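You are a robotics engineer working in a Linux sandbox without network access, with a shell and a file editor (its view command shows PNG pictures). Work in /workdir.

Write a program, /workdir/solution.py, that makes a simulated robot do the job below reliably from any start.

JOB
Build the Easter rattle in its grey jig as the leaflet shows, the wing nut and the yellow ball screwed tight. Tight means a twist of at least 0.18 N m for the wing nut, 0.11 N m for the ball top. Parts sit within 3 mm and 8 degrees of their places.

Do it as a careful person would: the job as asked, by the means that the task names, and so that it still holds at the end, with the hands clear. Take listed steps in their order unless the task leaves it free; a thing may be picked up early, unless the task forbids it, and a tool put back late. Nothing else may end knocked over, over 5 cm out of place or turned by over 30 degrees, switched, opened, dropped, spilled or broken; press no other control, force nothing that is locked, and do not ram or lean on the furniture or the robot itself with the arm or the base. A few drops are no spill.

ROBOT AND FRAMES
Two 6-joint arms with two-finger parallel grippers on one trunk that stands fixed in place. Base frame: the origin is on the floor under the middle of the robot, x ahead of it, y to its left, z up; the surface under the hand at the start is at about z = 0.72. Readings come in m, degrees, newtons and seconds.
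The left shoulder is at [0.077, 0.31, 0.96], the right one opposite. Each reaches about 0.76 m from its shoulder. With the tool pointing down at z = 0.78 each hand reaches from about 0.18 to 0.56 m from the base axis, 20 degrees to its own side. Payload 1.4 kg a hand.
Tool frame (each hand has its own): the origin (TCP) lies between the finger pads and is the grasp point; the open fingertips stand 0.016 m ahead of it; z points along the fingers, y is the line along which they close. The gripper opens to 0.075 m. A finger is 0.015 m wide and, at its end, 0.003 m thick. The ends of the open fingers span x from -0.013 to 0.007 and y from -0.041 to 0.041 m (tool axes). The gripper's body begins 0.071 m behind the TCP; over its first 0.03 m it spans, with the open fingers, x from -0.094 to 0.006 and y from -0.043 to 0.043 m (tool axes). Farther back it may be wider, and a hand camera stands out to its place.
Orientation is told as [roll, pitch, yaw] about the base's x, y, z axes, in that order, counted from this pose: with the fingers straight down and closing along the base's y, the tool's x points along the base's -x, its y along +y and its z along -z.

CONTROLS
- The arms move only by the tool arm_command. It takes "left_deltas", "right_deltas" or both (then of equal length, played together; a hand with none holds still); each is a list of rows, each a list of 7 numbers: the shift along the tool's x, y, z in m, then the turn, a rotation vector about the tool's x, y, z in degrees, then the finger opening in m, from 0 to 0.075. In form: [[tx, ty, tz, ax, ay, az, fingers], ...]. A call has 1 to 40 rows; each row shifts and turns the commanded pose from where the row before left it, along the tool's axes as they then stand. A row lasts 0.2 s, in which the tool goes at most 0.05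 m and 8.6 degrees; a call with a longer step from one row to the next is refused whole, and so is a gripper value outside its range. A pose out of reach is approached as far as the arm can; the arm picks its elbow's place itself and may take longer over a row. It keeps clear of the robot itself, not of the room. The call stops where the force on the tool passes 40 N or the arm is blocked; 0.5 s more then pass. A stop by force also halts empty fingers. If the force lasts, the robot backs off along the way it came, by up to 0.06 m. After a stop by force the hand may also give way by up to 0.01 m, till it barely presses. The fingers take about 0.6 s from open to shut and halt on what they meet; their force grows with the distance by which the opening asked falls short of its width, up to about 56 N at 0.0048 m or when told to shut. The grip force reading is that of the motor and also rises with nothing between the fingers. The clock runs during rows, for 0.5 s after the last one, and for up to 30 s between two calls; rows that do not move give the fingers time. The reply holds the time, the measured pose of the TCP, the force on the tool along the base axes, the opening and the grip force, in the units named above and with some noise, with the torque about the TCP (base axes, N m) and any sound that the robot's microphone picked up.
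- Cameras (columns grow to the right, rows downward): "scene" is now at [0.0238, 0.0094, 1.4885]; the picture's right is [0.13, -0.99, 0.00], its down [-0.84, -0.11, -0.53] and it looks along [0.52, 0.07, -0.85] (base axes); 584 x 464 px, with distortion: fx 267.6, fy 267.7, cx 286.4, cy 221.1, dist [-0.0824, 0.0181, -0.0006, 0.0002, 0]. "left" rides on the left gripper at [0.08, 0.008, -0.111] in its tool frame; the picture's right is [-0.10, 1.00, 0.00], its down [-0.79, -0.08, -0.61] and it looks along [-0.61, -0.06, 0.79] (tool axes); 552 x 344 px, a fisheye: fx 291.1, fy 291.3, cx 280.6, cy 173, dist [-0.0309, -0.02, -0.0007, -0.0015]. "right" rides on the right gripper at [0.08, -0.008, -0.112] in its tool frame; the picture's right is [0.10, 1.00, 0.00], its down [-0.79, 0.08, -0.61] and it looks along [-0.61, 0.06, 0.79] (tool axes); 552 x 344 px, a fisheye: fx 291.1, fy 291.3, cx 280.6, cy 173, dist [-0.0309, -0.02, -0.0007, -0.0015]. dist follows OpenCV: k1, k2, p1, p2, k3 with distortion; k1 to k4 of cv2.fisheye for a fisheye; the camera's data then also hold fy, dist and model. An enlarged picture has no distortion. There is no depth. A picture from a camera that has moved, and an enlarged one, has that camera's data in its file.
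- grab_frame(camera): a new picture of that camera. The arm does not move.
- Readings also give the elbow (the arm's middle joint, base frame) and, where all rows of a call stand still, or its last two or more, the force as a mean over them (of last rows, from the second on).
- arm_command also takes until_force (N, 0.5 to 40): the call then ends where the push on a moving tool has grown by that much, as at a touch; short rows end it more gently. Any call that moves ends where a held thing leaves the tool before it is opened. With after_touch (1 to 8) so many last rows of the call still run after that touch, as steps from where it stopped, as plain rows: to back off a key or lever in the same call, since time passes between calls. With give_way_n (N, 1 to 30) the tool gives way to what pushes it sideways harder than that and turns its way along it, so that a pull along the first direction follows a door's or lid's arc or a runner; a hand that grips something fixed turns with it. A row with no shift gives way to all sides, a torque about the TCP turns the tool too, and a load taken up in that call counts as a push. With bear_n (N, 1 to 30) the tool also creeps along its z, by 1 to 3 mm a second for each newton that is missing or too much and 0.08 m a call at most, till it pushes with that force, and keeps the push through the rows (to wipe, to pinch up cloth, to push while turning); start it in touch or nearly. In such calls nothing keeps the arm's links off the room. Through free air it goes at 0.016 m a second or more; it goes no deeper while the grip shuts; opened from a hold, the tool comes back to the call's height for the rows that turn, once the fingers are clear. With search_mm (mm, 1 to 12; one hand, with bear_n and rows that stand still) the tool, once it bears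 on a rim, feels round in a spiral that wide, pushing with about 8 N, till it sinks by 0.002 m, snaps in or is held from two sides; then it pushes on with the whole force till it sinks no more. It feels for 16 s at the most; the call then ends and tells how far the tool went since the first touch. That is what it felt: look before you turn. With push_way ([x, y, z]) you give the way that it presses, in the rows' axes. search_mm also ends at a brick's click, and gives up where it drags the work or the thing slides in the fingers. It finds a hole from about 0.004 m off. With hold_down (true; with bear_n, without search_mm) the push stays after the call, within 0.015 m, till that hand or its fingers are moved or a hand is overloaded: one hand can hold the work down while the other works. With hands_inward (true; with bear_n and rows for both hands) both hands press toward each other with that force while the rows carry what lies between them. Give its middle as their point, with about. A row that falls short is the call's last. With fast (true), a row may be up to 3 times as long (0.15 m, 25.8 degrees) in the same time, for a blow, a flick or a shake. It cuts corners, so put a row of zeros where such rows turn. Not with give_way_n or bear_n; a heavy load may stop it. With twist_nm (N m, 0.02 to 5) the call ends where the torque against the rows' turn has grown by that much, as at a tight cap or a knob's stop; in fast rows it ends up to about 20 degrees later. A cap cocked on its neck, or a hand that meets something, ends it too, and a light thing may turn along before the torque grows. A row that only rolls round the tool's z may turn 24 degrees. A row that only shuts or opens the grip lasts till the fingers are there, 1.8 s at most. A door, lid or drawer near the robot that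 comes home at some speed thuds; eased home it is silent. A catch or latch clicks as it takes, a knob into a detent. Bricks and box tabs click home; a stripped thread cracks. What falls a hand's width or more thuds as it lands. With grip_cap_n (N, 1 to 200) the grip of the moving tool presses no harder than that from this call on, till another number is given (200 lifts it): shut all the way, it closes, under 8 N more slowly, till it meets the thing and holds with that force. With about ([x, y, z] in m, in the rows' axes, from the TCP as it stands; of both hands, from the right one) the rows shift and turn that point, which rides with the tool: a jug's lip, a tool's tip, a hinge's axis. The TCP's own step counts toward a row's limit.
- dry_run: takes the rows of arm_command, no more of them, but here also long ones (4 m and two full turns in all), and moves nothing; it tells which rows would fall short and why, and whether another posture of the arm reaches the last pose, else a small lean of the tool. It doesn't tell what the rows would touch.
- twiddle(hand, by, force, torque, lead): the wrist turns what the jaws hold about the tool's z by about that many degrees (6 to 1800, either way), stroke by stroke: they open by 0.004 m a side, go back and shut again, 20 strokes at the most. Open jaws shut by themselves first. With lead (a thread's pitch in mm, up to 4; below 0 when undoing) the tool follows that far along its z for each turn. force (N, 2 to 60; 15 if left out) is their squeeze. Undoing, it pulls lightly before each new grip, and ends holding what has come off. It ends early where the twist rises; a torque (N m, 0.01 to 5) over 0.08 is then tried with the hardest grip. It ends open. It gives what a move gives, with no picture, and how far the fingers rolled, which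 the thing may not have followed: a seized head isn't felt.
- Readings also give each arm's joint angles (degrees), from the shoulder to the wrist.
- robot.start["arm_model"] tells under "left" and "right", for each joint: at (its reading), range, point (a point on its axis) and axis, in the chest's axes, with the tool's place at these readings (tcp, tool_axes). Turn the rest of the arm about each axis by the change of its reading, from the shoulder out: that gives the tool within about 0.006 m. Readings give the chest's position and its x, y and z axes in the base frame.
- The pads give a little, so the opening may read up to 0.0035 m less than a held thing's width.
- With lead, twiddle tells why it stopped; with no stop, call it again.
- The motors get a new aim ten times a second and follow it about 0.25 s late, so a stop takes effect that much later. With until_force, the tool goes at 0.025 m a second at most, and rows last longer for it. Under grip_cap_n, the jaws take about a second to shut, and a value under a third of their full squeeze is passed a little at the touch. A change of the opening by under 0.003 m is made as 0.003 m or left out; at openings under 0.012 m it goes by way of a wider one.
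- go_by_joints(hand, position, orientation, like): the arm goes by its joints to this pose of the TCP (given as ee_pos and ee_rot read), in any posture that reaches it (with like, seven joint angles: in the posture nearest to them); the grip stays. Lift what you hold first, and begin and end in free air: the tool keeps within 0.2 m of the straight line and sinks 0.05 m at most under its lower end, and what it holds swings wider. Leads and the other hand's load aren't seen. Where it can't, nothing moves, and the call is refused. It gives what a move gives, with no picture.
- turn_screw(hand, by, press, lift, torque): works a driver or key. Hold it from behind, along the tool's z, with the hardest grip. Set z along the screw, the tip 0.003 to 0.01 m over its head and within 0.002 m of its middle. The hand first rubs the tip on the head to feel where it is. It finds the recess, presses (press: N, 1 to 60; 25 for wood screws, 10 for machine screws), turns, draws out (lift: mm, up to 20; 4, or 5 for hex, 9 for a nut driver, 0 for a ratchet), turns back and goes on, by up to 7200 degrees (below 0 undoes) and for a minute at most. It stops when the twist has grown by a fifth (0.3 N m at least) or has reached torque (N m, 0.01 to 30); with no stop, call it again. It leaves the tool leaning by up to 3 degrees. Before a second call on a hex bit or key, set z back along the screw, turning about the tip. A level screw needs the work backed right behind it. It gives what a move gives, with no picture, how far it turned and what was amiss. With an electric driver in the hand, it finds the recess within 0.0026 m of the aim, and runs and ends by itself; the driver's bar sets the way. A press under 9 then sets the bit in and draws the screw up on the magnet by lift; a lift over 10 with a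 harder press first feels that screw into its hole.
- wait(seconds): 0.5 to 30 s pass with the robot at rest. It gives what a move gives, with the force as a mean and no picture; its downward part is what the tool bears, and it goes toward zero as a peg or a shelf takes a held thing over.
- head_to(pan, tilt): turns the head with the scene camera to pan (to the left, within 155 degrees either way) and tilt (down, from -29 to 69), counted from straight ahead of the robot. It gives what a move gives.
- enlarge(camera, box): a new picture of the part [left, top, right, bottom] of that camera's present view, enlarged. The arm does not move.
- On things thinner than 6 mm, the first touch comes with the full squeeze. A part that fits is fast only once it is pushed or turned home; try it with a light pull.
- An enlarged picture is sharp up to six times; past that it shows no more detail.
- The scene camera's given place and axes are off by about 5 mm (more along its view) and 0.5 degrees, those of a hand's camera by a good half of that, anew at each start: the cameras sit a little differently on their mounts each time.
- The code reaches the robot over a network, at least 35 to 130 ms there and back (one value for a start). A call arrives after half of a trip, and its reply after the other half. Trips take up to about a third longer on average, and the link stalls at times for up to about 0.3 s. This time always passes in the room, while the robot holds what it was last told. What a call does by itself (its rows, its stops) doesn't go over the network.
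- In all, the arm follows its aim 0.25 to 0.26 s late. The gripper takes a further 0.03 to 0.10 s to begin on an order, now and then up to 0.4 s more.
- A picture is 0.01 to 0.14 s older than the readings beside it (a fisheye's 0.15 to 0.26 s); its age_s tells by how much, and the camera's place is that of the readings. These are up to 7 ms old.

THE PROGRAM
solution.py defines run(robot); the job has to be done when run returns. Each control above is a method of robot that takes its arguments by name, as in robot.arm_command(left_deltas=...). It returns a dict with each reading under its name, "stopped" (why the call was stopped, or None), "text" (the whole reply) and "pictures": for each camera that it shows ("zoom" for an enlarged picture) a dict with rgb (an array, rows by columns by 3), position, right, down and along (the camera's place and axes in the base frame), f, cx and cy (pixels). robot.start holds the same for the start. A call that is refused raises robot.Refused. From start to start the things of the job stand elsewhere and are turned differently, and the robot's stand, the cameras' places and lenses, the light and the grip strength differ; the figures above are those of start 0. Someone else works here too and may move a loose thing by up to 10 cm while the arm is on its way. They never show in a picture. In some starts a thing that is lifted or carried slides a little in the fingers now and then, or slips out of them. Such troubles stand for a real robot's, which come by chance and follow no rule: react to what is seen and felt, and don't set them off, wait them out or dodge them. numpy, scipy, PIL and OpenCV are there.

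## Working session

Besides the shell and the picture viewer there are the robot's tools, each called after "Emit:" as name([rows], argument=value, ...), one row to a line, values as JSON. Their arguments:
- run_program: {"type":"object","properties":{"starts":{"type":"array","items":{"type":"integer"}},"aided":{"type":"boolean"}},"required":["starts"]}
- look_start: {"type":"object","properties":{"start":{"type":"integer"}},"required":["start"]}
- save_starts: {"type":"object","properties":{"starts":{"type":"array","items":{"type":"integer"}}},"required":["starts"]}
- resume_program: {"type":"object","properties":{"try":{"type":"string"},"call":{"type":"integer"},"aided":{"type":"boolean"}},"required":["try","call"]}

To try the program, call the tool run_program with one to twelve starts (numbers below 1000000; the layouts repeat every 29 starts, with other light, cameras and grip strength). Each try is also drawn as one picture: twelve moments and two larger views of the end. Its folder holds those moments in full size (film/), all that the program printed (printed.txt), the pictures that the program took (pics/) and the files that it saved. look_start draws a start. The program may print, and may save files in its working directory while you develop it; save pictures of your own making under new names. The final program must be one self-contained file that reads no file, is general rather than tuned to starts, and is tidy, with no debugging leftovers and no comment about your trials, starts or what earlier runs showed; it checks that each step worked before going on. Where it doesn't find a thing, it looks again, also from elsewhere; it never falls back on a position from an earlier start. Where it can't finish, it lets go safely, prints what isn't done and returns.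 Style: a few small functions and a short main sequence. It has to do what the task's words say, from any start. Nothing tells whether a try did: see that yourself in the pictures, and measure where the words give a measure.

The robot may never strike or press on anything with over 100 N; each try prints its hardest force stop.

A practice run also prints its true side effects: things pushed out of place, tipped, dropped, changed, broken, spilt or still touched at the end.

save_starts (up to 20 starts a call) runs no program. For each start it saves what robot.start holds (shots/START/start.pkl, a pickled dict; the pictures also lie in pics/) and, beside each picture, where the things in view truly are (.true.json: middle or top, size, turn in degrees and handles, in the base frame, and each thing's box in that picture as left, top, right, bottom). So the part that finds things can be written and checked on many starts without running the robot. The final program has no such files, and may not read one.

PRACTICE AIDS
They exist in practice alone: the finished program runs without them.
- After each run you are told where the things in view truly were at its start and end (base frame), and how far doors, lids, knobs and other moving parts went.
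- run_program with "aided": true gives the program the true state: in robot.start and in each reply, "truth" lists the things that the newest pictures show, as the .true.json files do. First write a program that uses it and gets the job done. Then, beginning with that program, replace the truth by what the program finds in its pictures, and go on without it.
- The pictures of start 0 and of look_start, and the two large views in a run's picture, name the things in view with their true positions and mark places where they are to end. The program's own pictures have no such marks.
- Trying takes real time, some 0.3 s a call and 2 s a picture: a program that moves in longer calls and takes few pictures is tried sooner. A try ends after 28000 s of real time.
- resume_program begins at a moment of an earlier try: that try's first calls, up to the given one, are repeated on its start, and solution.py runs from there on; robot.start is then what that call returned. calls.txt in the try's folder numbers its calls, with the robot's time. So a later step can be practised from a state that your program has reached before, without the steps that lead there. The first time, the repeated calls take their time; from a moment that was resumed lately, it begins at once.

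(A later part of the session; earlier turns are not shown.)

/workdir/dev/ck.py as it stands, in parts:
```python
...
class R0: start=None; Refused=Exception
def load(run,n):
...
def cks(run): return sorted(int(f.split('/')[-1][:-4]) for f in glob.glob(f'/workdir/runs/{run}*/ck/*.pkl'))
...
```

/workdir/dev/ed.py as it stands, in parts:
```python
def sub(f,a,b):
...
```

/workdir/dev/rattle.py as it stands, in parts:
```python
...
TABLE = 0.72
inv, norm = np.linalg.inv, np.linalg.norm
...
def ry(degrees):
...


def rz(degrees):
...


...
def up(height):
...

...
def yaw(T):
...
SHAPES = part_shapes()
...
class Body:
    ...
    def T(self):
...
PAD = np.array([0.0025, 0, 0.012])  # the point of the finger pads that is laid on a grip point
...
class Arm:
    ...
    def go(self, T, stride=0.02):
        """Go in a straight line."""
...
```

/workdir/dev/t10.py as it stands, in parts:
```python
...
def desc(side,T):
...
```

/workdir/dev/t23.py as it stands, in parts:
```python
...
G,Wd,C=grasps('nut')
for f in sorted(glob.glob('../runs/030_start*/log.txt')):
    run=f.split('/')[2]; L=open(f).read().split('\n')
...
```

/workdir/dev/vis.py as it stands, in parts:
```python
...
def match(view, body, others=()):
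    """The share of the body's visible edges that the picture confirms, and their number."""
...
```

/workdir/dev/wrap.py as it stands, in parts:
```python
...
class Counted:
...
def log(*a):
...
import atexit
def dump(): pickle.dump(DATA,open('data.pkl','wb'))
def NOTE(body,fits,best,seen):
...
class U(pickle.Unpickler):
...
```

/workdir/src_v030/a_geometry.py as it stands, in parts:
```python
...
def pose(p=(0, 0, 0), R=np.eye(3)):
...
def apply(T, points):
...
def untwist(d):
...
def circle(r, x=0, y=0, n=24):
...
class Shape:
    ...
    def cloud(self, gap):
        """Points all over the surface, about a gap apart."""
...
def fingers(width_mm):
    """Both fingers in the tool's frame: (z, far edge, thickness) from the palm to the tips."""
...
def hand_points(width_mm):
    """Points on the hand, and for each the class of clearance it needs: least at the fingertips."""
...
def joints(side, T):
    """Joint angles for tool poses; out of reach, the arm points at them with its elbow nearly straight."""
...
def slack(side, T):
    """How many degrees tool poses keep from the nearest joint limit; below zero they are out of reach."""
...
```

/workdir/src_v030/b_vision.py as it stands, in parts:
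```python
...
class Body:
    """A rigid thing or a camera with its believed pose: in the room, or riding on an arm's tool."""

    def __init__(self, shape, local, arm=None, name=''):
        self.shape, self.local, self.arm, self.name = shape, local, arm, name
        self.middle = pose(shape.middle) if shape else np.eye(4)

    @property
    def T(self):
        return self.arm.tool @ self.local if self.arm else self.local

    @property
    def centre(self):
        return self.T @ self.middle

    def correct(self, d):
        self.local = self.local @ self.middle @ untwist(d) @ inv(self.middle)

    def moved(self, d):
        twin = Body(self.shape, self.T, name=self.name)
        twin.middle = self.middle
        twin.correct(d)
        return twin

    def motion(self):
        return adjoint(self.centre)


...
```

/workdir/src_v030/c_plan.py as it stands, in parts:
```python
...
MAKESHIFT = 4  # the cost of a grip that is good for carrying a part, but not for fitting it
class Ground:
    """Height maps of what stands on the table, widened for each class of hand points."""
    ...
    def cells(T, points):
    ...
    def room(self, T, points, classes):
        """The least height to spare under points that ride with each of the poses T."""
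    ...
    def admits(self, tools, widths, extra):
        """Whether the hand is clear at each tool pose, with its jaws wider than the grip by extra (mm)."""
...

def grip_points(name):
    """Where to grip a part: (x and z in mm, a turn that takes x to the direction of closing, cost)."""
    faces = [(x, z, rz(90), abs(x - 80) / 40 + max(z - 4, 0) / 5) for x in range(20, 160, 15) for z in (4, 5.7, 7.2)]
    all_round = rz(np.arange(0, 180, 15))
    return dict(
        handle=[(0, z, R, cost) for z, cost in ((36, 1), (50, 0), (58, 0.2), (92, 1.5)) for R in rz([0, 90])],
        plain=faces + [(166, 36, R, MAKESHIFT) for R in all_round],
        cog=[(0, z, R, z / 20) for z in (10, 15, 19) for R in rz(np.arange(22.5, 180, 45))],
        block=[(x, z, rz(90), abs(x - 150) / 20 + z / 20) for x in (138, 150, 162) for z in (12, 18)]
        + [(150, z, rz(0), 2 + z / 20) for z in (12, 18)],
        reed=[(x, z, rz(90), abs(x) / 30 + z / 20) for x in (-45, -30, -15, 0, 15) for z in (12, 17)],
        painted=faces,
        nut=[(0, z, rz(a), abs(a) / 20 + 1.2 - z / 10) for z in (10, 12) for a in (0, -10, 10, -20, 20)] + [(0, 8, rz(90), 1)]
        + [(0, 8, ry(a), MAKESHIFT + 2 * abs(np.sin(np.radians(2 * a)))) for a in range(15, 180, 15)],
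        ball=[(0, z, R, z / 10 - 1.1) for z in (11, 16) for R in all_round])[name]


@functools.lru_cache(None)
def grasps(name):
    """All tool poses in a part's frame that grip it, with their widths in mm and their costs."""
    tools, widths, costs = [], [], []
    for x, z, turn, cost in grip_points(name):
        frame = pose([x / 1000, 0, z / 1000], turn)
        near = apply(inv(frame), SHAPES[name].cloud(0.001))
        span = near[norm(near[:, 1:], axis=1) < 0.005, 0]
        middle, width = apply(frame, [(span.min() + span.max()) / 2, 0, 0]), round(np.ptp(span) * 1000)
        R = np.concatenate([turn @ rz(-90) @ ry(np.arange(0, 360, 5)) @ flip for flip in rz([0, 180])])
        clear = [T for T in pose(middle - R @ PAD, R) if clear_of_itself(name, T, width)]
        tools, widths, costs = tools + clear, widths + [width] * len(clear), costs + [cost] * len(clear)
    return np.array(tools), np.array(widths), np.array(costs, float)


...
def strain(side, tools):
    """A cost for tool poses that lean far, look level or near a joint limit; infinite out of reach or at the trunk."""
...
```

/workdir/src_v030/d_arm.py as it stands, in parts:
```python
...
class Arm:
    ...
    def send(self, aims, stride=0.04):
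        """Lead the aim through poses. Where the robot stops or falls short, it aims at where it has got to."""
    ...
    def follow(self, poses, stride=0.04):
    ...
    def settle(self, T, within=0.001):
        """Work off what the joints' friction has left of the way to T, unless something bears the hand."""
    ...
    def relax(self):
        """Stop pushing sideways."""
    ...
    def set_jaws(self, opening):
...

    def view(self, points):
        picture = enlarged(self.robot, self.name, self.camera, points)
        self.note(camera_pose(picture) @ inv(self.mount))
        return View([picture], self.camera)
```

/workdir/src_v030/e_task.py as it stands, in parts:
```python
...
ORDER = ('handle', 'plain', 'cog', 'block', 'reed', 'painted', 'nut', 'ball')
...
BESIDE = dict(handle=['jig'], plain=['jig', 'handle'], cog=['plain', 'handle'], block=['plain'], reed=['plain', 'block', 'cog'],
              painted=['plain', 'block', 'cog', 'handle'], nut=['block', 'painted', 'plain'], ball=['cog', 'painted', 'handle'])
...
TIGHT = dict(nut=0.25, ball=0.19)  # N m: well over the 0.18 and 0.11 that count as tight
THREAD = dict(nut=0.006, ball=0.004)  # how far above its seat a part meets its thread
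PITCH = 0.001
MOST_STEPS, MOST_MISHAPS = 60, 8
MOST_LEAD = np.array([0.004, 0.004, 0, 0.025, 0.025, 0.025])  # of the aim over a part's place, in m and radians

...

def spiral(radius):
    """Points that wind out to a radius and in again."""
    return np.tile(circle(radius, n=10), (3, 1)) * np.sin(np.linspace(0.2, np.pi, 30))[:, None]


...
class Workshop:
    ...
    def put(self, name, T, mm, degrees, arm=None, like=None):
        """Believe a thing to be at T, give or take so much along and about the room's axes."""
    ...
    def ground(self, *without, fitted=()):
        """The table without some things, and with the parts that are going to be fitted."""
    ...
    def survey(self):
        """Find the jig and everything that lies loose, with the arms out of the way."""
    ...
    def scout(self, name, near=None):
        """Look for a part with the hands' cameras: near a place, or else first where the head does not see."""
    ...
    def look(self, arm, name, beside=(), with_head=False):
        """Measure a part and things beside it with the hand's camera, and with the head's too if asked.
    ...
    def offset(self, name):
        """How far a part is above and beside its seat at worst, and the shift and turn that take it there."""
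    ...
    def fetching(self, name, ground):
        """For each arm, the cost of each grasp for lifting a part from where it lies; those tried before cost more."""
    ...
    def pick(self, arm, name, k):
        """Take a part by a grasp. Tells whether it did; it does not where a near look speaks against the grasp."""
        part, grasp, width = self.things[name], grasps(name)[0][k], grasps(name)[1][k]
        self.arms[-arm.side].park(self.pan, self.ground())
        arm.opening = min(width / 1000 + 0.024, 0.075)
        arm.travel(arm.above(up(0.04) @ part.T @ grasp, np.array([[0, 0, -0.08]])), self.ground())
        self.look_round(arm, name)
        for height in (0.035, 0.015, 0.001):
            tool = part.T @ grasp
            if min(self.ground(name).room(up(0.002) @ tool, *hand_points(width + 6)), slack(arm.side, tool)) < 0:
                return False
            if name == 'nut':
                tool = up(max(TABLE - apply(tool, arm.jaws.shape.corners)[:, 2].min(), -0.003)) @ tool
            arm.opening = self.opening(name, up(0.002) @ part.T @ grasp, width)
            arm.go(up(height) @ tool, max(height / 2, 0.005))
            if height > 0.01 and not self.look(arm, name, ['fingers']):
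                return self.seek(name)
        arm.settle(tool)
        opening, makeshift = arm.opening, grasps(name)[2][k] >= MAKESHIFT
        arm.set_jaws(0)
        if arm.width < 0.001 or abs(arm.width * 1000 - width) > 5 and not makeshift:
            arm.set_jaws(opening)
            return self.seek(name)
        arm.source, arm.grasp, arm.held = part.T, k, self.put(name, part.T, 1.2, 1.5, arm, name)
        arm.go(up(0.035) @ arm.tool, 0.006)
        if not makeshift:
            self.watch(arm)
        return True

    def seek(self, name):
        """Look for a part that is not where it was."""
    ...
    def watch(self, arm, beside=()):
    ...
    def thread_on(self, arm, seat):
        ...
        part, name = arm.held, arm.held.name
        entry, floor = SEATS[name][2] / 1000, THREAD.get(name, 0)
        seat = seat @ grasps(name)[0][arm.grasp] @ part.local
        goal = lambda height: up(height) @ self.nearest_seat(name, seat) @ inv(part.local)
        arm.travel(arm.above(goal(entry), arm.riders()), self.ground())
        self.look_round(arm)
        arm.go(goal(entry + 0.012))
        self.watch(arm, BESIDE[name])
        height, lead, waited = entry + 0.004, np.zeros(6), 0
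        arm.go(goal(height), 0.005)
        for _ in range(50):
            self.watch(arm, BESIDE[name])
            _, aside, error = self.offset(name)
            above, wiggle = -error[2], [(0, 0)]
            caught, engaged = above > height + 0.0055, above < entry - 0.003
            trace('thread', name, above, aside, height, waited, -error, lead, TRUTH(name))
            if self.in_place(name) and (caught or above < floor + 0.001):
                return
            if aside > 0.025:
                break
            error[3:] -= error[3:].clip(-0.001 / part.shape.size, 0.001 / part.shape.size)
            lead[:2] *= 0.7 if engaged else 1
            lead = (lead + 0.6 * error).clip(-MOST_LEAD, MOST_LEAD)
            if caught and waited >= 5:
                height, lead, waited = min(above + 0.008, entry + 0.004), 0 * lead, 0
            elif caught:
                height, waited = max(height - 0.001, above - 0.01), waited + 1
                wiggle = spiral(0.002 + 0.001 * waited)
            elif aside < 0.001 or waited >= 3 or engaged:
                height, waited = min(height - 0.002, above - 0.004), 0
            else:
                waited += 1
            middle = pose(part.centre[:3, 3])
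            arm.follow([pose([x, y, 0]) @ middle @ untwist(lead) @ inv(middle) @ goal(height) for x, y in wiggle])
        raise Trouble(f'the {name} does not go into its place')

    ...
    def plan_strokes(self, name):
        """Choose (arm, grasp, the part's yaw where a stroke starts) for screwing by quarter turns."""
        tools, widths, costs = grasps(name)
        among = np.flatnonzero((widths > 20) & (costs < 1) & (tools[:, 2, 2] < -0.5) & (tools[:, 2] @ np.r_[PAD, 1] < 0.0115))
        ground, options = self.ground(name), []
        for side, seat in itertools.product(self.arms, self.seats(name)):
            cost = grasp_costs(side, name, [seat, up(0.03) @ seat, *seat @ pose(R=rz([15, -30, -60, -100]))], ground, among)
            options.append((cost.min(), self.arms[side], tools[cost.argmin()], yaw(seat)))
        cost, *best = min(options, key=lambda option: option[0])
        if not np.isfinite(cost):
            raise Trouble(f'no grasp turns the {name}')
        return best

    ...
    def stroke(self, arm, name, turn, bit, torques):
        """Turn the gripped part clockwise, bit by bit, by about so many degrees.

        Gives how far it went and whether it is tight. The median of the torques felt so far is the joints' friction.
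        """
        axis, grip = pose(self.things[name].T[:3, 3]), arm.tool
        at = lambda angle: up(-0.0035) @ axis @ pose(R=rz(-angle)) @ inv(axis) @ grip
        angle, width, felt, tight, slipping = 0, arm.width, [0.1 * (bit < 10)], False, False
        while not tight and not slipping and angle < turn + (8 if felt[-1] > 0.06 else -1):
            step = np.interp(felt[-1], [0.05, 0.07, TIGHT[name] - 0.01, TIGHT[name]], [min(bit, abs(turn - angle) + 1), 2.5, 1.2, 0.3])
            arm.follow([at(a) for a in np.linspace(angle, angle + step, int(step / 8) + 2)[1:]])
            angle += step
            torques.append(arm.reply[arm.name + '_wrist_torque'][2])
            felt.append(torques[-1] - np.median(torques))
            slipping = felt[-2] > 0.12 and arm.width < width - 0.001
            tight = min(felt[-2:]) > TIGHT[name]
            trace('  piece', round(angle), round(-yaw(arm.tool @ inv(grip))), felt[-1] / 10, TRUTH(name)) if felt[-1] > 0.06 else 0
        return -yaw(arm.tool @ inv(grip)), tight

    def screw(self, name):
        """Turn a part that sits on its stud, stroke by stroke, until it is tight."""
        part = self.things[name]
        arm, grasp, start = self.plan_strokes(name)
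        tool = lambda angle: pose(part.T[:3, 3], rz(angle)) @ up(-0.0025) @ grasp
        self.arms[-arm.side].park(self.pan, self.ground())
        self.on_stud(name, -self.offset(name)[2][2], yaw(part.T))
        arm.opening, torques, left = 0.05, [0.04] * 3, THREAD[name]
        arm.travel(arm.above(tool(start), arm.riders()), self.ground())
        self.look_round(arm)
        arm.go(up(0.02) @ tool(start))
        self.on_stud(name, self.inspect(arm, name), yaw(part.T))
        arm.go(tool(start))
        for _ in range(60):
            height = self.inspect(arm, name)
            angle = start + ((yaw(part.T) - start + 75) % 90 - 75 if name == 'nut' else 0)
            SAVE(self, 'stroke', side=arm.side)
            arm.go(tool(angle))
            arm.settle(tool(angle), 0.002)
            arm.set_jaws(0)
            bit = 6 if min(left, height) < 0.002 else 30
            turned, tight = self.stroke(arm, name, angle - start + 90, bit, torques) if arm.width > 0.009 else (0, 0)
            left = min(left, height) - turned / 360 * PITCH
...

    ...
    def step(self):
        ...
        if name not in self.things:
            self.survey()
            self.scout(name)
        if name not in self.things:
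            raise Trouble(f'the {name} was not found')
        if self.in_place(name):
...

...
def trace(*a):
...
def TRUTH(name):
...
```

```bash
cd /workdir/dev; cat > t25.py <<'EOF'
from ck import *
import re
rows=[]
for f in sorted(glob.glob('../runs/030_start*/log.txt')):
    run=f.split('/')[2]; L=open(f).read().split('\n'); D={d[0]:d for d in pickle.load(open(f.replace('log.txt','data.pkl'),'rb'))}
    for i,l in enumerate(L):
        m=re.match(r'\[(\d+) .*  look f\d+ (.*)',l)
        if m and int(m[1])-1 in D:
            n=int(m[1]); d=D[n-1]
            c=[float(x) for x in re.findall(r' ([\d.]+)/',m[2])]
            if not c: continue
            with open(f'../runs/{run}/lk/{n}.pkl','rb') as h:
                wrap.RB=Counted(R0()); w,side,*_=U(h).load()
            rows.append((norm(d[4]),norm((w.arms[side].read-d[3])[:3,3])*1000,max(c),d[6]))
R=np.array(rows); print(len(R))
for lo,hi in ((0,2),(2,4),(4,6),(6,9),(9,40)):
    for a,b in ((0,.15),(.15,.3),(.3,.7),(.7,20)):
        k=(R[:,0]>=lo)&(R[:,0]<hi)&(R[:,1]>=a)&(R[:,1]<b)
        if k.any(): print('F',lo,hi,'moved',a,b,k.sum(),np.percentile(R[k,2],[50,90,99]))
EOF
python t25.py
```

```text
2261
F 0 2 moved 0 0.15 70 [0.6 1.1 2.1]
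F 0 2 moved 0.15 0.3 354 [0.5 1.6 3.3]
F 0 2 moved 0.3 0.7 742 [0.5 1.3 4. ]
F 0 2 moved 0.7 20 53 [0.5 1.4 1.8]
F 2 4 moved 0 0.15 41 [0.5 1.2 5.1]
F 2 4 moved 0.15 0.3 172 [0.6 1.6 2.9]
F 2 4 moved 0.3 0.7 381 [0.6 1.5 3. ]
F 2 4 moved 0.7 20 40 [0.5 1.2 1.8]
F 4 6 moved 0 0.15 11 [1.3 2.4 4.8]
F 4 6 moved 0.15 0.3 41 [0.6 1.4 1.9]
F 4 6 moved 0.3 0.7 86 [0.8 1.8 4.2]
F 4 6 moved 0.7 20 19 [0.8 1.3 1.6]
F 6 9 moved 0 0.15 1 [1.7 1.7 1.7]
F 6 9 moved 0.15 0.3 26 [0.8 1.2 1.9]
F 6 9 moved 0.3 0.7 70 [1.  1.8 3.8]
F 6 9 moved 0.7 20 18 [0.9 1.9 6.1]
F 9 40 moved 0 0.15 2 [0.8 1.4 1.6]
F 9 40 moved 0.15 0.3 20 [1.  2.9 4.7]
F 9 40 moved 0.3 0.7 62 [0.9 1.7 3.2]
F 9 40 moved 0.7 20 52 [1.  2.8 4.7]
```

```bash
cd /workdir/dev; cat > /tmp/e2.py <<'EOF'
from ed import sub
s=open('/workdir/src/c_plan.py').read()
a=s.index('def grip_points(name):'); b=s.index('        middle, width = apply(frame')
s=s[:a]+'''def grip_points(name):
    """Where to grip a part: (a point in mm, a turn that takes x to the direction of closing, cost)."""
    faces = [((x, 0, z), rz(90), abs(x - 80) / 40 + max(z - 4, 0) / 5) for x in range(20, 160, 15) for z in (4, 5.7, 7.2)]
    all_round, teeth = rz(np.arange(0, 180, 15)), rz(np.arange(22.5, 180, 45))
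    slanting = lambda x, turns: [((x, 0, 17), R @ ry(slant), MAKESHIFT + 2) for R in turns for slant in (-25, 25)]
    return dict(
        handle=[((0, 0, z), R, cost) for z, cost in ((36, 1), (50, 0), (58, 0.2), (92, 1.5)) for R in rz([0, 90])],
        plain=faces + [((166, 0, 36), R, MAKESHIFT) for R in all_round],
        cog=[((0, 0, z), R, z / 20) for z in (10, 15, 19) for R in teeth] + slanting(0, teeth),
        block=[((x, 0, z), rz(90), abs(x - 150) / 20 + z / 20) for x in (138, 150, 162) for z in (12, 18)]
        + [((150, 0, z), rz(0), 2 + z / 20) for z in (12, 18)] + slanting(150, rz([0, 90])),
        reed=[((x, 0, z), rz(90), abs(x) / 30 + z / 20) for x in (-45, -30, -15, 0, 15) for z in (12, 17)],
        painted=faces,
        nut=[((0, 0, 12), rz(0), 0), ((0, 0, 10), rz(0), 0.2), ((0, 0, 8), rz(90), 1)]
        + [((0, y, 11), rz(a), MAKESHIFT) for y in (-4.2, 4.2) for a in (-5, 5)]
        + [((0, 0, 8), ry(a), MAKESHIFT + 2 * abs(np.sin(np.radians(2 * a)))) for a in range(15, 180, 15)]
        + [((0, y, 8), ry(a) @ rz(slant), MAKESHIFT + 2 + abs(a - 90) / 30)
           for a in range(0, 180, 15) for slant in (-25, 25) for y in (-6, 6)],
        ball=[((0, 0, z), R, z / 10 - 1.1) for z in (11, 16) for R in all_round] + slanting(0, all_round))[name]


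@functools.lru_cache(None)
def grasps(name):
    """All tool poses in a part's frame that grip it, with their widths in mm and their costs."""
    tools, widths, costs = [], [], []
    for point, turn, cost in grip_points(name):
        frame = pose(np.divide(point, 1000), turn)
        near = apply(inv(frame), SHAPES[name].cloud(0.001))
        span = near[norm(near[:, 1:], axis=1) < (0.012 if cost > MAKESHIFT else 0.005), 0]
'''+s[b:]
open('/workdir/src/c_plan.py','w').write(s)

sub('d',"""    def view(self, points):
""","""    def view(self, points):
        \"\"\"The hand camera's view of some points. A high force reading tells that a joint may still be sliding.\"\"\"
        if norm(self.reply[self.name + '_ft_force']) > 5:
            self.send([])
""")
sub('d',"""    @property
    def jaws(self):""","""    @property
    def torque(self):
        return self.reply[self.name + '_wrist_torque'][2]

    @property
    def jaws(self):""")

sub('e',"""        for height in (0.035, 0.015, 0.001):
            tool = part.T @ grasp
            if min(self.ground(name).room(up(0.002) @ tool, *hand_points(width + 6)), slack(arm.side, tool)) < 0:
                return False
            if name == 'nut':
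                tool = up(max(TABLE - apply(tool, arm.jaws.shape.corners)[:, 2].min(), -0.003)) @ tool
            arm.opening = self.opening(name, up(0.002) @ part.T @ grasp, width)
            arm.go(up(height) @ tool, max(height / 2, 0.005))
            if height > 0.01 and not self.look(arm, name, ['fingers']):
                return self.seek(name)
        arm.settle(tool)
        opening, makeshift = arm.opening, grasps(name)[2][k] >= MAKESHIFT
        arm.set_jaws(0)
        if arm.width < 0.001 or abs(arm.width * 1000 - width) > 5 and not makeshift:
""","""        for height in (0.035, 0.015, 0.001):
            tool = part.T @ grasp
            if min(self.ground(name).room(up(0.002) @ tool, *hand_points(width + 6)), slack(arm.side, tool)) < 0:
                return False
            arm.opening = self.opening(name, up(0.002) @ tool, width)
            arm.go(up(height) @ tool, max(height / 2, 0.005))
            if height > 0.01 and not self.look(arm, name, ['fingers']):
                return self.seek(name)
        if (name == 'nut' or name == 'reed') and part.T[2, 2] < 0.9:  # so flat that the fingertips must touch the table
            arm.follow([up(TABLE - 0.002 - apply(tool, fingers(width).corners)[:, 2].min()) @ tool])
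        else:
            arm.settle(tool)
        opening, makeshift = arm.opening, grasps(name)[2][k] >= MAKESHIFT
        arm.set_jaws(0)
        if arm.width < 0.001 or abs(arm.width * 1000 - width) > 5 and not makeshift:
            arm.relax()
""")

sub('e',"""def spiral(radius):
    \"\"\"Points that wind out to a radius and in again.\"\"\"
    return np.tile(circle(radius, n=10), (3, 1)) * np.sin(np.linspace(0.2, np.pi, 30))[:, None]
""","""def helix(radius, height):
    \"\"\"Points that circle down from a height and end in the middle.\"\"\"
    share = np.linspace(1, 0, 30)[:, None]
    return np.c_[np.tile(circle(radius, n=10), (3, 1)) * np.minimum(4 * share, 1), height * share]
""")
sub('e',"""        height, lead, waited = entry + 0.004, np.zeros(6), 0
        arm.go(goal(height), 0.005)
        for _ in range(50):
            self.watch(arm, BESIDE[name])
            _, aside, error = self.offset(name)
            above, wiggle = -error[2], [(0, 0)]
            caught, engaged = above > height + 0.0055, above < entry - 0.003
""","""        height, lead, waited = entry + 0.006, np.zeros(6), 0
        arm.go(goal(height), 0.005)
        for _ in range(60):
            self.watch(arm, BESIDE[name])
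            _, aside, error = self.offset(name)
            above, path = -error[2], np.zeros((1, 3))
            caught = above > height + 0.0055
""")
sub('e',"""            lead[:2] *= 0.7 if engaged else 1
            lead = (lead + 0.6 * error).clip(-MOST_LEAD, MOST_LEAD)
            if caught and waited >= 5:
                height, lead, waited = min(above + 0.008, entry + 0.004), 0 * lead, 0
            elif caught:
                height, waited = max(height - 0.001, above - 0.01), waited + 1
                wiggle = spiral(0.002 + 0.001 * waited)
            elif aside < 0.001 or waited >= 3 or engaged:
""","""            lead[:2] *= 0.7 if height < entry else 1
            lead = (lead + 0.6 * error).clip(-MOST_LEAD, MOST_LEAD)
            if caught and waited >= 5:
                height, lead, waited = min(above + 0.008, entry + 0.006), 0 * lead, 0
            elif caught:
                height, waited = max(height - 0.001, above - 0.01), waited + 1
                path = helix(0.002 + 0.0007 * waited, above - height + 0.001)
            elif aside < 0.001 or waited >= 3 or height < entry:
""")
sub('e',"""            arm.follow([pose([x, y, 0]) @ middle @ untwist(lead) @ inv(middle) @ goal(height) for x, y in wiggle])
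""","""            arm.follow(pose(path) @ middle @ untwist(lead) @ inv(middle) @ goal(height))
""")
sub('e',"rz([15, -30, -60, -100])","rz([30, -30, -60, -100])")
s=open('/workdir/src/e_task.py').read()
a=s.index("        angle, width, felt, tight, slipping = 0"); b=s.index("    def screw(self, name):")
s=s[:a]+'''        angle, width, felt, slipping = 0, arm.width, 0.1 * (bit < 10), False
        while felt < TIGHT[name] and not slipping and angle < turn + (8 if felt > 0.06 else -1):
            step = np.interp(felt, [0.05, 0.07, TIGHT[name]], [min(bit, abs(turn - angle) + 1), 2.5, 0.9])
            arm.follow([at(a) for a in np.linspace(angle, angle + step, int(step / 8) + 2)[1:]])
            torques.append(arm.torque)
            slipping = felt > 0.12 and arm.width < width - 0.001
            angle, felt = angle + step, arm.torque - np.median(torques)
            if felt > TIGHT[name] - 0.03:
                felt = np.mean([arm.send([]) or arm.torque for _ in range(4)]) - np.median(torques)
            trace('  piece', round(angle), round(-yaw(arm.tool @ inv(grip))), felt / 10, TRUTH(name)) if felt > 0.06 else 0
        return -yaw(arm.tool @ inv(grip)), felt >= TIGHT[name] and not slipping

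'''+s[b:]
open('/workdir/src/e_task.py','w').write(s)
sub('e',"""            angle = start + ((yaw(part.T) - start + 75) % 90 - 75 if name == 'nut' else 0)
""","""            angle = start + 30 - min((start + 30 - yaw(part.T) - NUT_GRIPS) % 180) if name == 'nut' else start
""")
sub('e',"PITCH = 0.001\n","PITCH = 0.001\nNUT_GRIPS = np.array([0, 68])  # degrees from the wings: across their tips, and across the hub with the wings at the fingers\n")
sub('e',"""            self.survey()
            self.scout(name)
""","""            self.survey()
            for missing in ORDER:
                self.scout(missing)
""")
EOF
PYTHONPATH=.:$PYTHONPATH python /tmp/e2.py && python build.py && cat > t24.py <<'EOF'
from ck import *
from t10 import desc
import time
t0=time.time(); print({k:len(grasps(k)[0]) for k in ORDER},time.time()-t0)
for run in ('030_start6','030_start13','030_start9','030_start0'):
    n=cks(run)[0]; w,x=load(run,n)
    if 'nut' not in w.things:
        w2,_=load(run,558); w.put('nut',w.things['jig'].T@inv(w2.things['jig'].T)@w2.things['nut'].T,1,1)
    print(run,n,w.things['nut'].centre[:3,3]*1000,round(yaw(w.things['nut'].T)),'jig',w.things['jig'].T[:3,3]*1000)
    for g in (w.ground('nut'),w.ground(*ORDER[:7],fitted=ORDER[:6])):
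        t0=time.time(); f=w.fetching('nut',g)
        for s,c in f.items():
            G=grasps('nut')[0][c.argmin()]
            if np.isfinite(c.min()): print('   ',s,round(c.min(),1),np.isfinite(c).sum(),(G[:3,1]*100).round(),desc(s,w.things['nut'].T@G),round(time.time()-t0,1))
        print('   --')
EOF
python t24.py; ls /tmp/found2.pkl
```

```text
{'handle': 952, 'plain': 3686, 'cog': 2880, 'block': 1728, 'reed': 1223, 'painted': 3036, 'nut': 9360, 'ball': 6912} 3.565765142440796
030_start6 29 [626.54   3.05 727.39] -78 jig [510.13 124.19 720.  ]
   --
   --
030_start13 29 [ 524.95 -355.21  727.5 ] 103 jig [ 592.35 -213.82  720.  ]
    -1 5.1 6 [26. -0. 97.] lean 5 xz 0.0 sl 35 0.1
   --
    -1 5.1 1 [26. -0. 97.] lean 5 xz 0.0 sl 35 0.0
   --
030_start9 29 [633.33  47.01 727.53] -128 jig [513.35  78.64 720.  ]
    1 1.3 19 [-100.   -0.    0.] lean 42 xz -0.7 sl 33 0.1
    -1 9.2 1 [-50.  -0.  87.] lean 46 xz -0.7 sl 9 0.1
   --
    1 1.3 8 [-100.   -0.    0.] lean 42 xz -0.7 sl 33 0.0
   --
030_start0 30 [570.21 179.94 727.5 ] -140 jig [512.14 125.46 720.  ]
    1 4.4 39 [-100.   -9.    0.] lean 19 xz -0.3 sl 18 0.0
   --
    1 4.4 11 [-100.   -9.    0.] lean 19 xz -0.3 sl 18 0.0
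   --
/tmp/found2.pkl
```

```bash
cd /workdir/dev; cat > t26.py <<'EOF'
from ck import *
from t10 import desc
def why(w,name):
    T=w.things[name].T; G,Wd,C=grasps(name); g=w.ground(name); bare=Ground(w.things['jig'].T,[],False)
    for s in (1,-1):
        k=np.flatnonzero(((T@G)[:,2,2]<-.17)); k=k[np.isfinite(strain(s,T@G[k]))]; n1=len(k); k=k[np.isfinite(strain(s,up(.04)@T@G[k]))]; n2=len(k)
        k=k[bare.admits(T@G[k],Wd[k],6)] if len(k) else k
        print(s,'reach',n1,n2,'table',len(k))
        R=[]
        for i in k:
            P,c=hand_points(Wd[i]+6); a,b,z=g.cells(g.back@T@G[i],P); m=z-g.maps[c,a,b]; R.append((m.min(),i,P[m.argmin()],(a[m.argmin()]-600,b[m.argmin()]-500)))
        for m,i,p,ab in sorted(R,key=lambda r:-r[0])[:10]: print('   ',round(m*1000,1),round(C[i],1),desc(s,T@G[i]),'yz',round((T@G[i])[2,1],2),np.degrees(joints(s,T@G[i])).round(),p*1000,*ab)
if __name__=='__main__':
    w,x=load('030_start6',29); why(w,'nut'); print((inv(w.things['jig'].T)@w.things['nut'].centre)[:3,3]*1000)
EOF
python t26.py
```

```text
1 reach 526 525 table 15
    -34.7 7.5 lean 52 xz -0.7 sl 33 yz -0.36 [21. 72. 60.  1. 65.  6.] [  93.32   20.   -107.66] 17 6
    -46.1 7.0 lean 55 xz -0.7 sl 23 yz -0.35 [18. 77. 50.  8. 54. -5.] [-95.4   40.35 -56.88] 71 181
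    -47.4 4.0 lean 40 xz -0.6 sl 9 yz -0.09 [ 32.  80.  36.  31. 113.  38.] [  93.32   10.   -107.66] 137 -33
    -50.3 5.0 lean 40 xz -0.6 sl 6 yz 0.02 [ 31.  81.  33.  30. 108.  22.] [  93.32  -20.   -107.66] 134 -30
    -53.2 7.5 lean 48 xz -0.6 sl 21 yz -0.36 [21. 76. 48. 14. 65.  4.] [-95.4   41.35 -56.88] 67 182
    -60.2 4.0 lean 45 xz -0.7 sl 21 yz -0.09 [ 33.  75.  48.  19. 117.  37.] [  93.32   10.   -107.66] 138 -35
    -63.2 5.0 lean 45 xz -0.7 sl 22 yz 0.02 [ 32.  75.  49.  15. 111.  20.] [  93.32  -20.   -107.66] 134 -33
    -63.3 0.2 lean 45 xz -0.7 sl 8 yz 0.0 [ 34.  81.  35.  29. 120.  36.] [  93.32  -20.   -107.66] 171 -27
    -63.5 0.0 lean 45 xz -0.7 sl 9 yz 0.0 [ 34.  80.  36.  28. 120.  36.] [  93.32  -20.   -107.66] 171 -29
    -70.9 7.0 lean 51 xz -0.7 sl 8 yz -0.35 [19. 83. 35. 23. 55. -8.] [-95.4   40.35 -56.88] 79 187
-1 reach 543 538 table 18
    -28.1 6.0 lean 30 xz 0.0 sl 9 yz 0.5 [ 26.  72.  53.  26.  97. 103.] [  7.   -45.   -72.25] 133 34
    -47.4 4.0 lean 40 xz -0.6 sl 10 yz -0.09 [ 32.  79.  37.  27. 107.  13.] [  93.32   10.   -107.66] 137 -33
    -47.4 4.0 lean 40 xz -0.6 sl 21 yz 0.09 [29. 74. 48. 18. 97. 16.] [  93.32  -10.   -107.66] 165 -27
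    -50.3 5.0 lean 40 xz -0.6 sl 18 yz -0.02 [29. 76. 45. 20. 92.  1.] [  93.32   20.   -107.66] 166 -24
    -50.4 0.2 lean 40 xz -0.6 sl 15 yz 0.0 [ 30.  77.  42.  22. 102.  15.] [  93.32  -20.   -107.66] 170 -24
    -50.6 0.0 lean 40 xz -0.6 sl 17 yz 0.0 [ 30.  76.  44.  21. 102.  15.] [  93.32  -20.   -107.66] 171 -26
    -60.2 4.0 lean 45 xz -0.7 sl 25 yz -0.09 [ 32.  73.  52.  12. 108.  12.] [  93.32   10.   -107.66] 138 -35
    -60.2 4.0 lean 45 xz -0.7 sl 33 yz 0.09 [29. 70. 60.  6. 99. 16.] [  93.32  -10.   -107.66] 164 -29
    -63.2 5.0 lean 45 xz -0.7 sl 18 yz 0.02 [ 33.  76.  45.  19. 114.  28.] [  93.32  -20.   -107.66] 134 -33
    -63.2 5.0 lean 45 xz -0.7 sl 31 yz -0.02 [29. 71. 58.  6. 92.  1.] [  93.32   20.   -107.66] 168 -26
[121.03 116.53   7.39]
```

```bash
cd /workdir/dev; cat > t27.py <<'EOF'
from ck import *
from t10 import desc
def brute(w,name,N=200000,show=12):
    b=w.things[name]; g=w.ground(name); P=apply(b.T,b.shape.corners)
    R=Rotation.random(N,random_state=1).as_matrix(); R=R[R[:,2,2]<-0.4]
    y=R[:,:,1]; e=P@y.T; Wd=np.int32(np.ptp(e,axis=0)*1000).clip(0,66); c=b.centre[:3,3]
    mid=c+y*((e.max(0)+e.min(0))/2-y@c)[:,None]; T=pose(mid-R@PAD,R)
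    for wd in np.unique(Wd):
        k=Wd==wd; T[k,2,3]+=TABLE+0.0015-(T[k,2,:3]@fingers(wd+6).corners.T+T[k,2,3:]).min(1)
    for s in (1,-1):
        st=np.maximum(strain(s,T),strain(s,up(.04)@T)); k=np.flatnonzero(np.isfinite(st)); n=len(k); k=k[g.admits(T[k],Wd[k],6)]
        print(s,n,len(k))
        for i in k[np.argsort(st[k]+10*abs(T[k,2,1]))][:show]:
            print('   ',round(st[i],1),Wd[i],desc(s,T[i]),'slant',round(np.degrees(np.arcsin(T[i,2,1]))),'y',(b.T[:3,:3].T@T[i,:3,1]*100).round(),np.degrees(joints(s,T[i])).round())
if __name__=='__main__':
    w,x=load('030_start6',29); brute(w,'nut')
EOF
python t27.py
```

```text
1 7200 740
    1.1 31 lean 41 xz -0.7 sl 23 slant 0 y [-84.  -5. -54.] [29. 74. 50. 16. 95.  6.]
    1.4 32 lean 38 xz -0.6 sl 13 slant -1 y [-88.  -6. -46.] [29. 78. 40. 24. 97. 11.]
    1.3 32 lean 42 xz -0.7 sl 24 slant -2 y [-90.  -7. -43.] [29. 73. 51. 15. 99. 12.]
    1.4 32 lean 42 xz -0.7 sl 26 slant -3 y [-88. -10. -47.] [29. 72. 53. 13. 95. 11.]
    1.6 33 lean 43 xz -0.7 sl 27 slant -3 y [-93.  -8. -37.] [ 30.  72.  54.  12. 101.  16.]
    2.0 32 lean 45 xz -0.7 sl 30 slant 0 y [-92.  -3. -39.] [ 31.  71.  57.   8. 104.  13.]
    1.7 32 lean 40 xz -0.6 sl 13 slant 3 y [-91.   1. -41.] [ 31.  78.  40.  24. 104.  13.]
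    1.2 33 lean 38 xz -0.6 sl 15 slant -6 y [-95. -13. -28.] [ 29.  77.  42.  24. 100.  22.]
    0.9 33 lean 38 xz -0.6 sl 16 slant -8 y [-95. -16. -28.] [28. 76. 43. 23. 98. 23.]
    1.0 33 lean 40 xz -0.6 sl 23 slant -8 y [-92. -18. -36.] [28. 73. 50. 17. 95. 18.]
    0.9 31 lean 40 xz -0.6 sl 21 slant -9 y [-83. -20. -52.] [26. 74. 48. 18. 86.  9.]
    1.7 29 lean 37 xz -0.6 sl 12 slant 5 y [-75.   2. -66.] [29. 78. 39. 26. 93. -3.]
-1 6997 242
    1.4 31 lean 42 xz -0.7 sl 18 slant 1 y [-82.   6.  57.] [ 25.  76.  45.  19.  75. -16.]
    1.8 28 lean 44 xz -0.7 sl 20 slant -1 y [-70.   4.  72.] [ 24.  76.  47.  18.  68. -26.]
    2.0 28 lean 43 xz -0.7 sl 14 slant 0 y [-70.   5.  71.] [ 24.  78.  41.  23.  69. -26.]
    1.9 30 lean 41 xz -0.7 sl 14 slant 2 y [-78.   8.  62.] [ 25.  78.  41.  23.  73. -19.]
    2.0 30 lean 41 xz -0.7 sl 12 slant 2 y [-79.   8.  61.] [ 25.  78.  39.  24.  73. -18.]
    2.0 30 lean 46 xz -0.7 sl 22 slant 2 y [-75.   9.  66.] [ 24.  75.  49.  15.  68. -21.]
    1.7 33 lean 44 xz -0.7 sl 17 slant 5 y [-94.   5. -33.] [ 32.  76.  44.  21. 113.  33.]
    2.3 28 lean 42 xz -0.7 sl 12 slant -1 y [-68.   4.  73.] [ 24.  79.  39.  26.  69. -28.]
    1.8 27 lean 41 xz -0.7 sl 14 slant -5 y [-63.  -2.  78.] [ 25.  77.  41.  24.  70. -33.]
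    1.2 31 lean 38 xz -0.6 sl 14 slant -9 y [-81. -10.  58.] [ 29.  77.  41.  24.  86. -19.]
    2.8 27 lean 49 xz -0.8 sl 21 slant 0 y [-59.   7.  80.] [ 22.  76.  48.  16.  58. -32.]
    1.8 27 lean 41 xz -0.6 sl 14 slant -6 y [-62.  -4.  78.] [ 25.  78.  41.  25.  71. -34.]
```

```bash
cd /workdir; wc -l src/*.py; cat solution.py
```

```text
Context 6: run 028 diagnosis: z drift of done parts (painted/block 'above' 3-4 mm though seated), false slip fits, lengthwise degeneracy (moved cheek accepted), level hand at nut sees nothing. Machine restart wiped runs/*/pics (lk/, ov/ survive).
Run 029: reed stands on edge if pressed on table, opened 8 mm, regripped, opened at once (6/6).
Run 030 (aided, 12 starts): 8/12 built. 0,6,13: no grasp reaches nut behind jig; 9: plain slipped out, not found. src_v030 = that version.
  284 src/a_geometry.py
  341 src/b_vision.py
  161 src/c_plan.py
  213 src/d_arm.py
  597 src/e_task.py
 1596 total
import sys
sys.path.insert(0,'/workdir/dev')
from wrap import *
def run(robot): main(robot, most=3)
```

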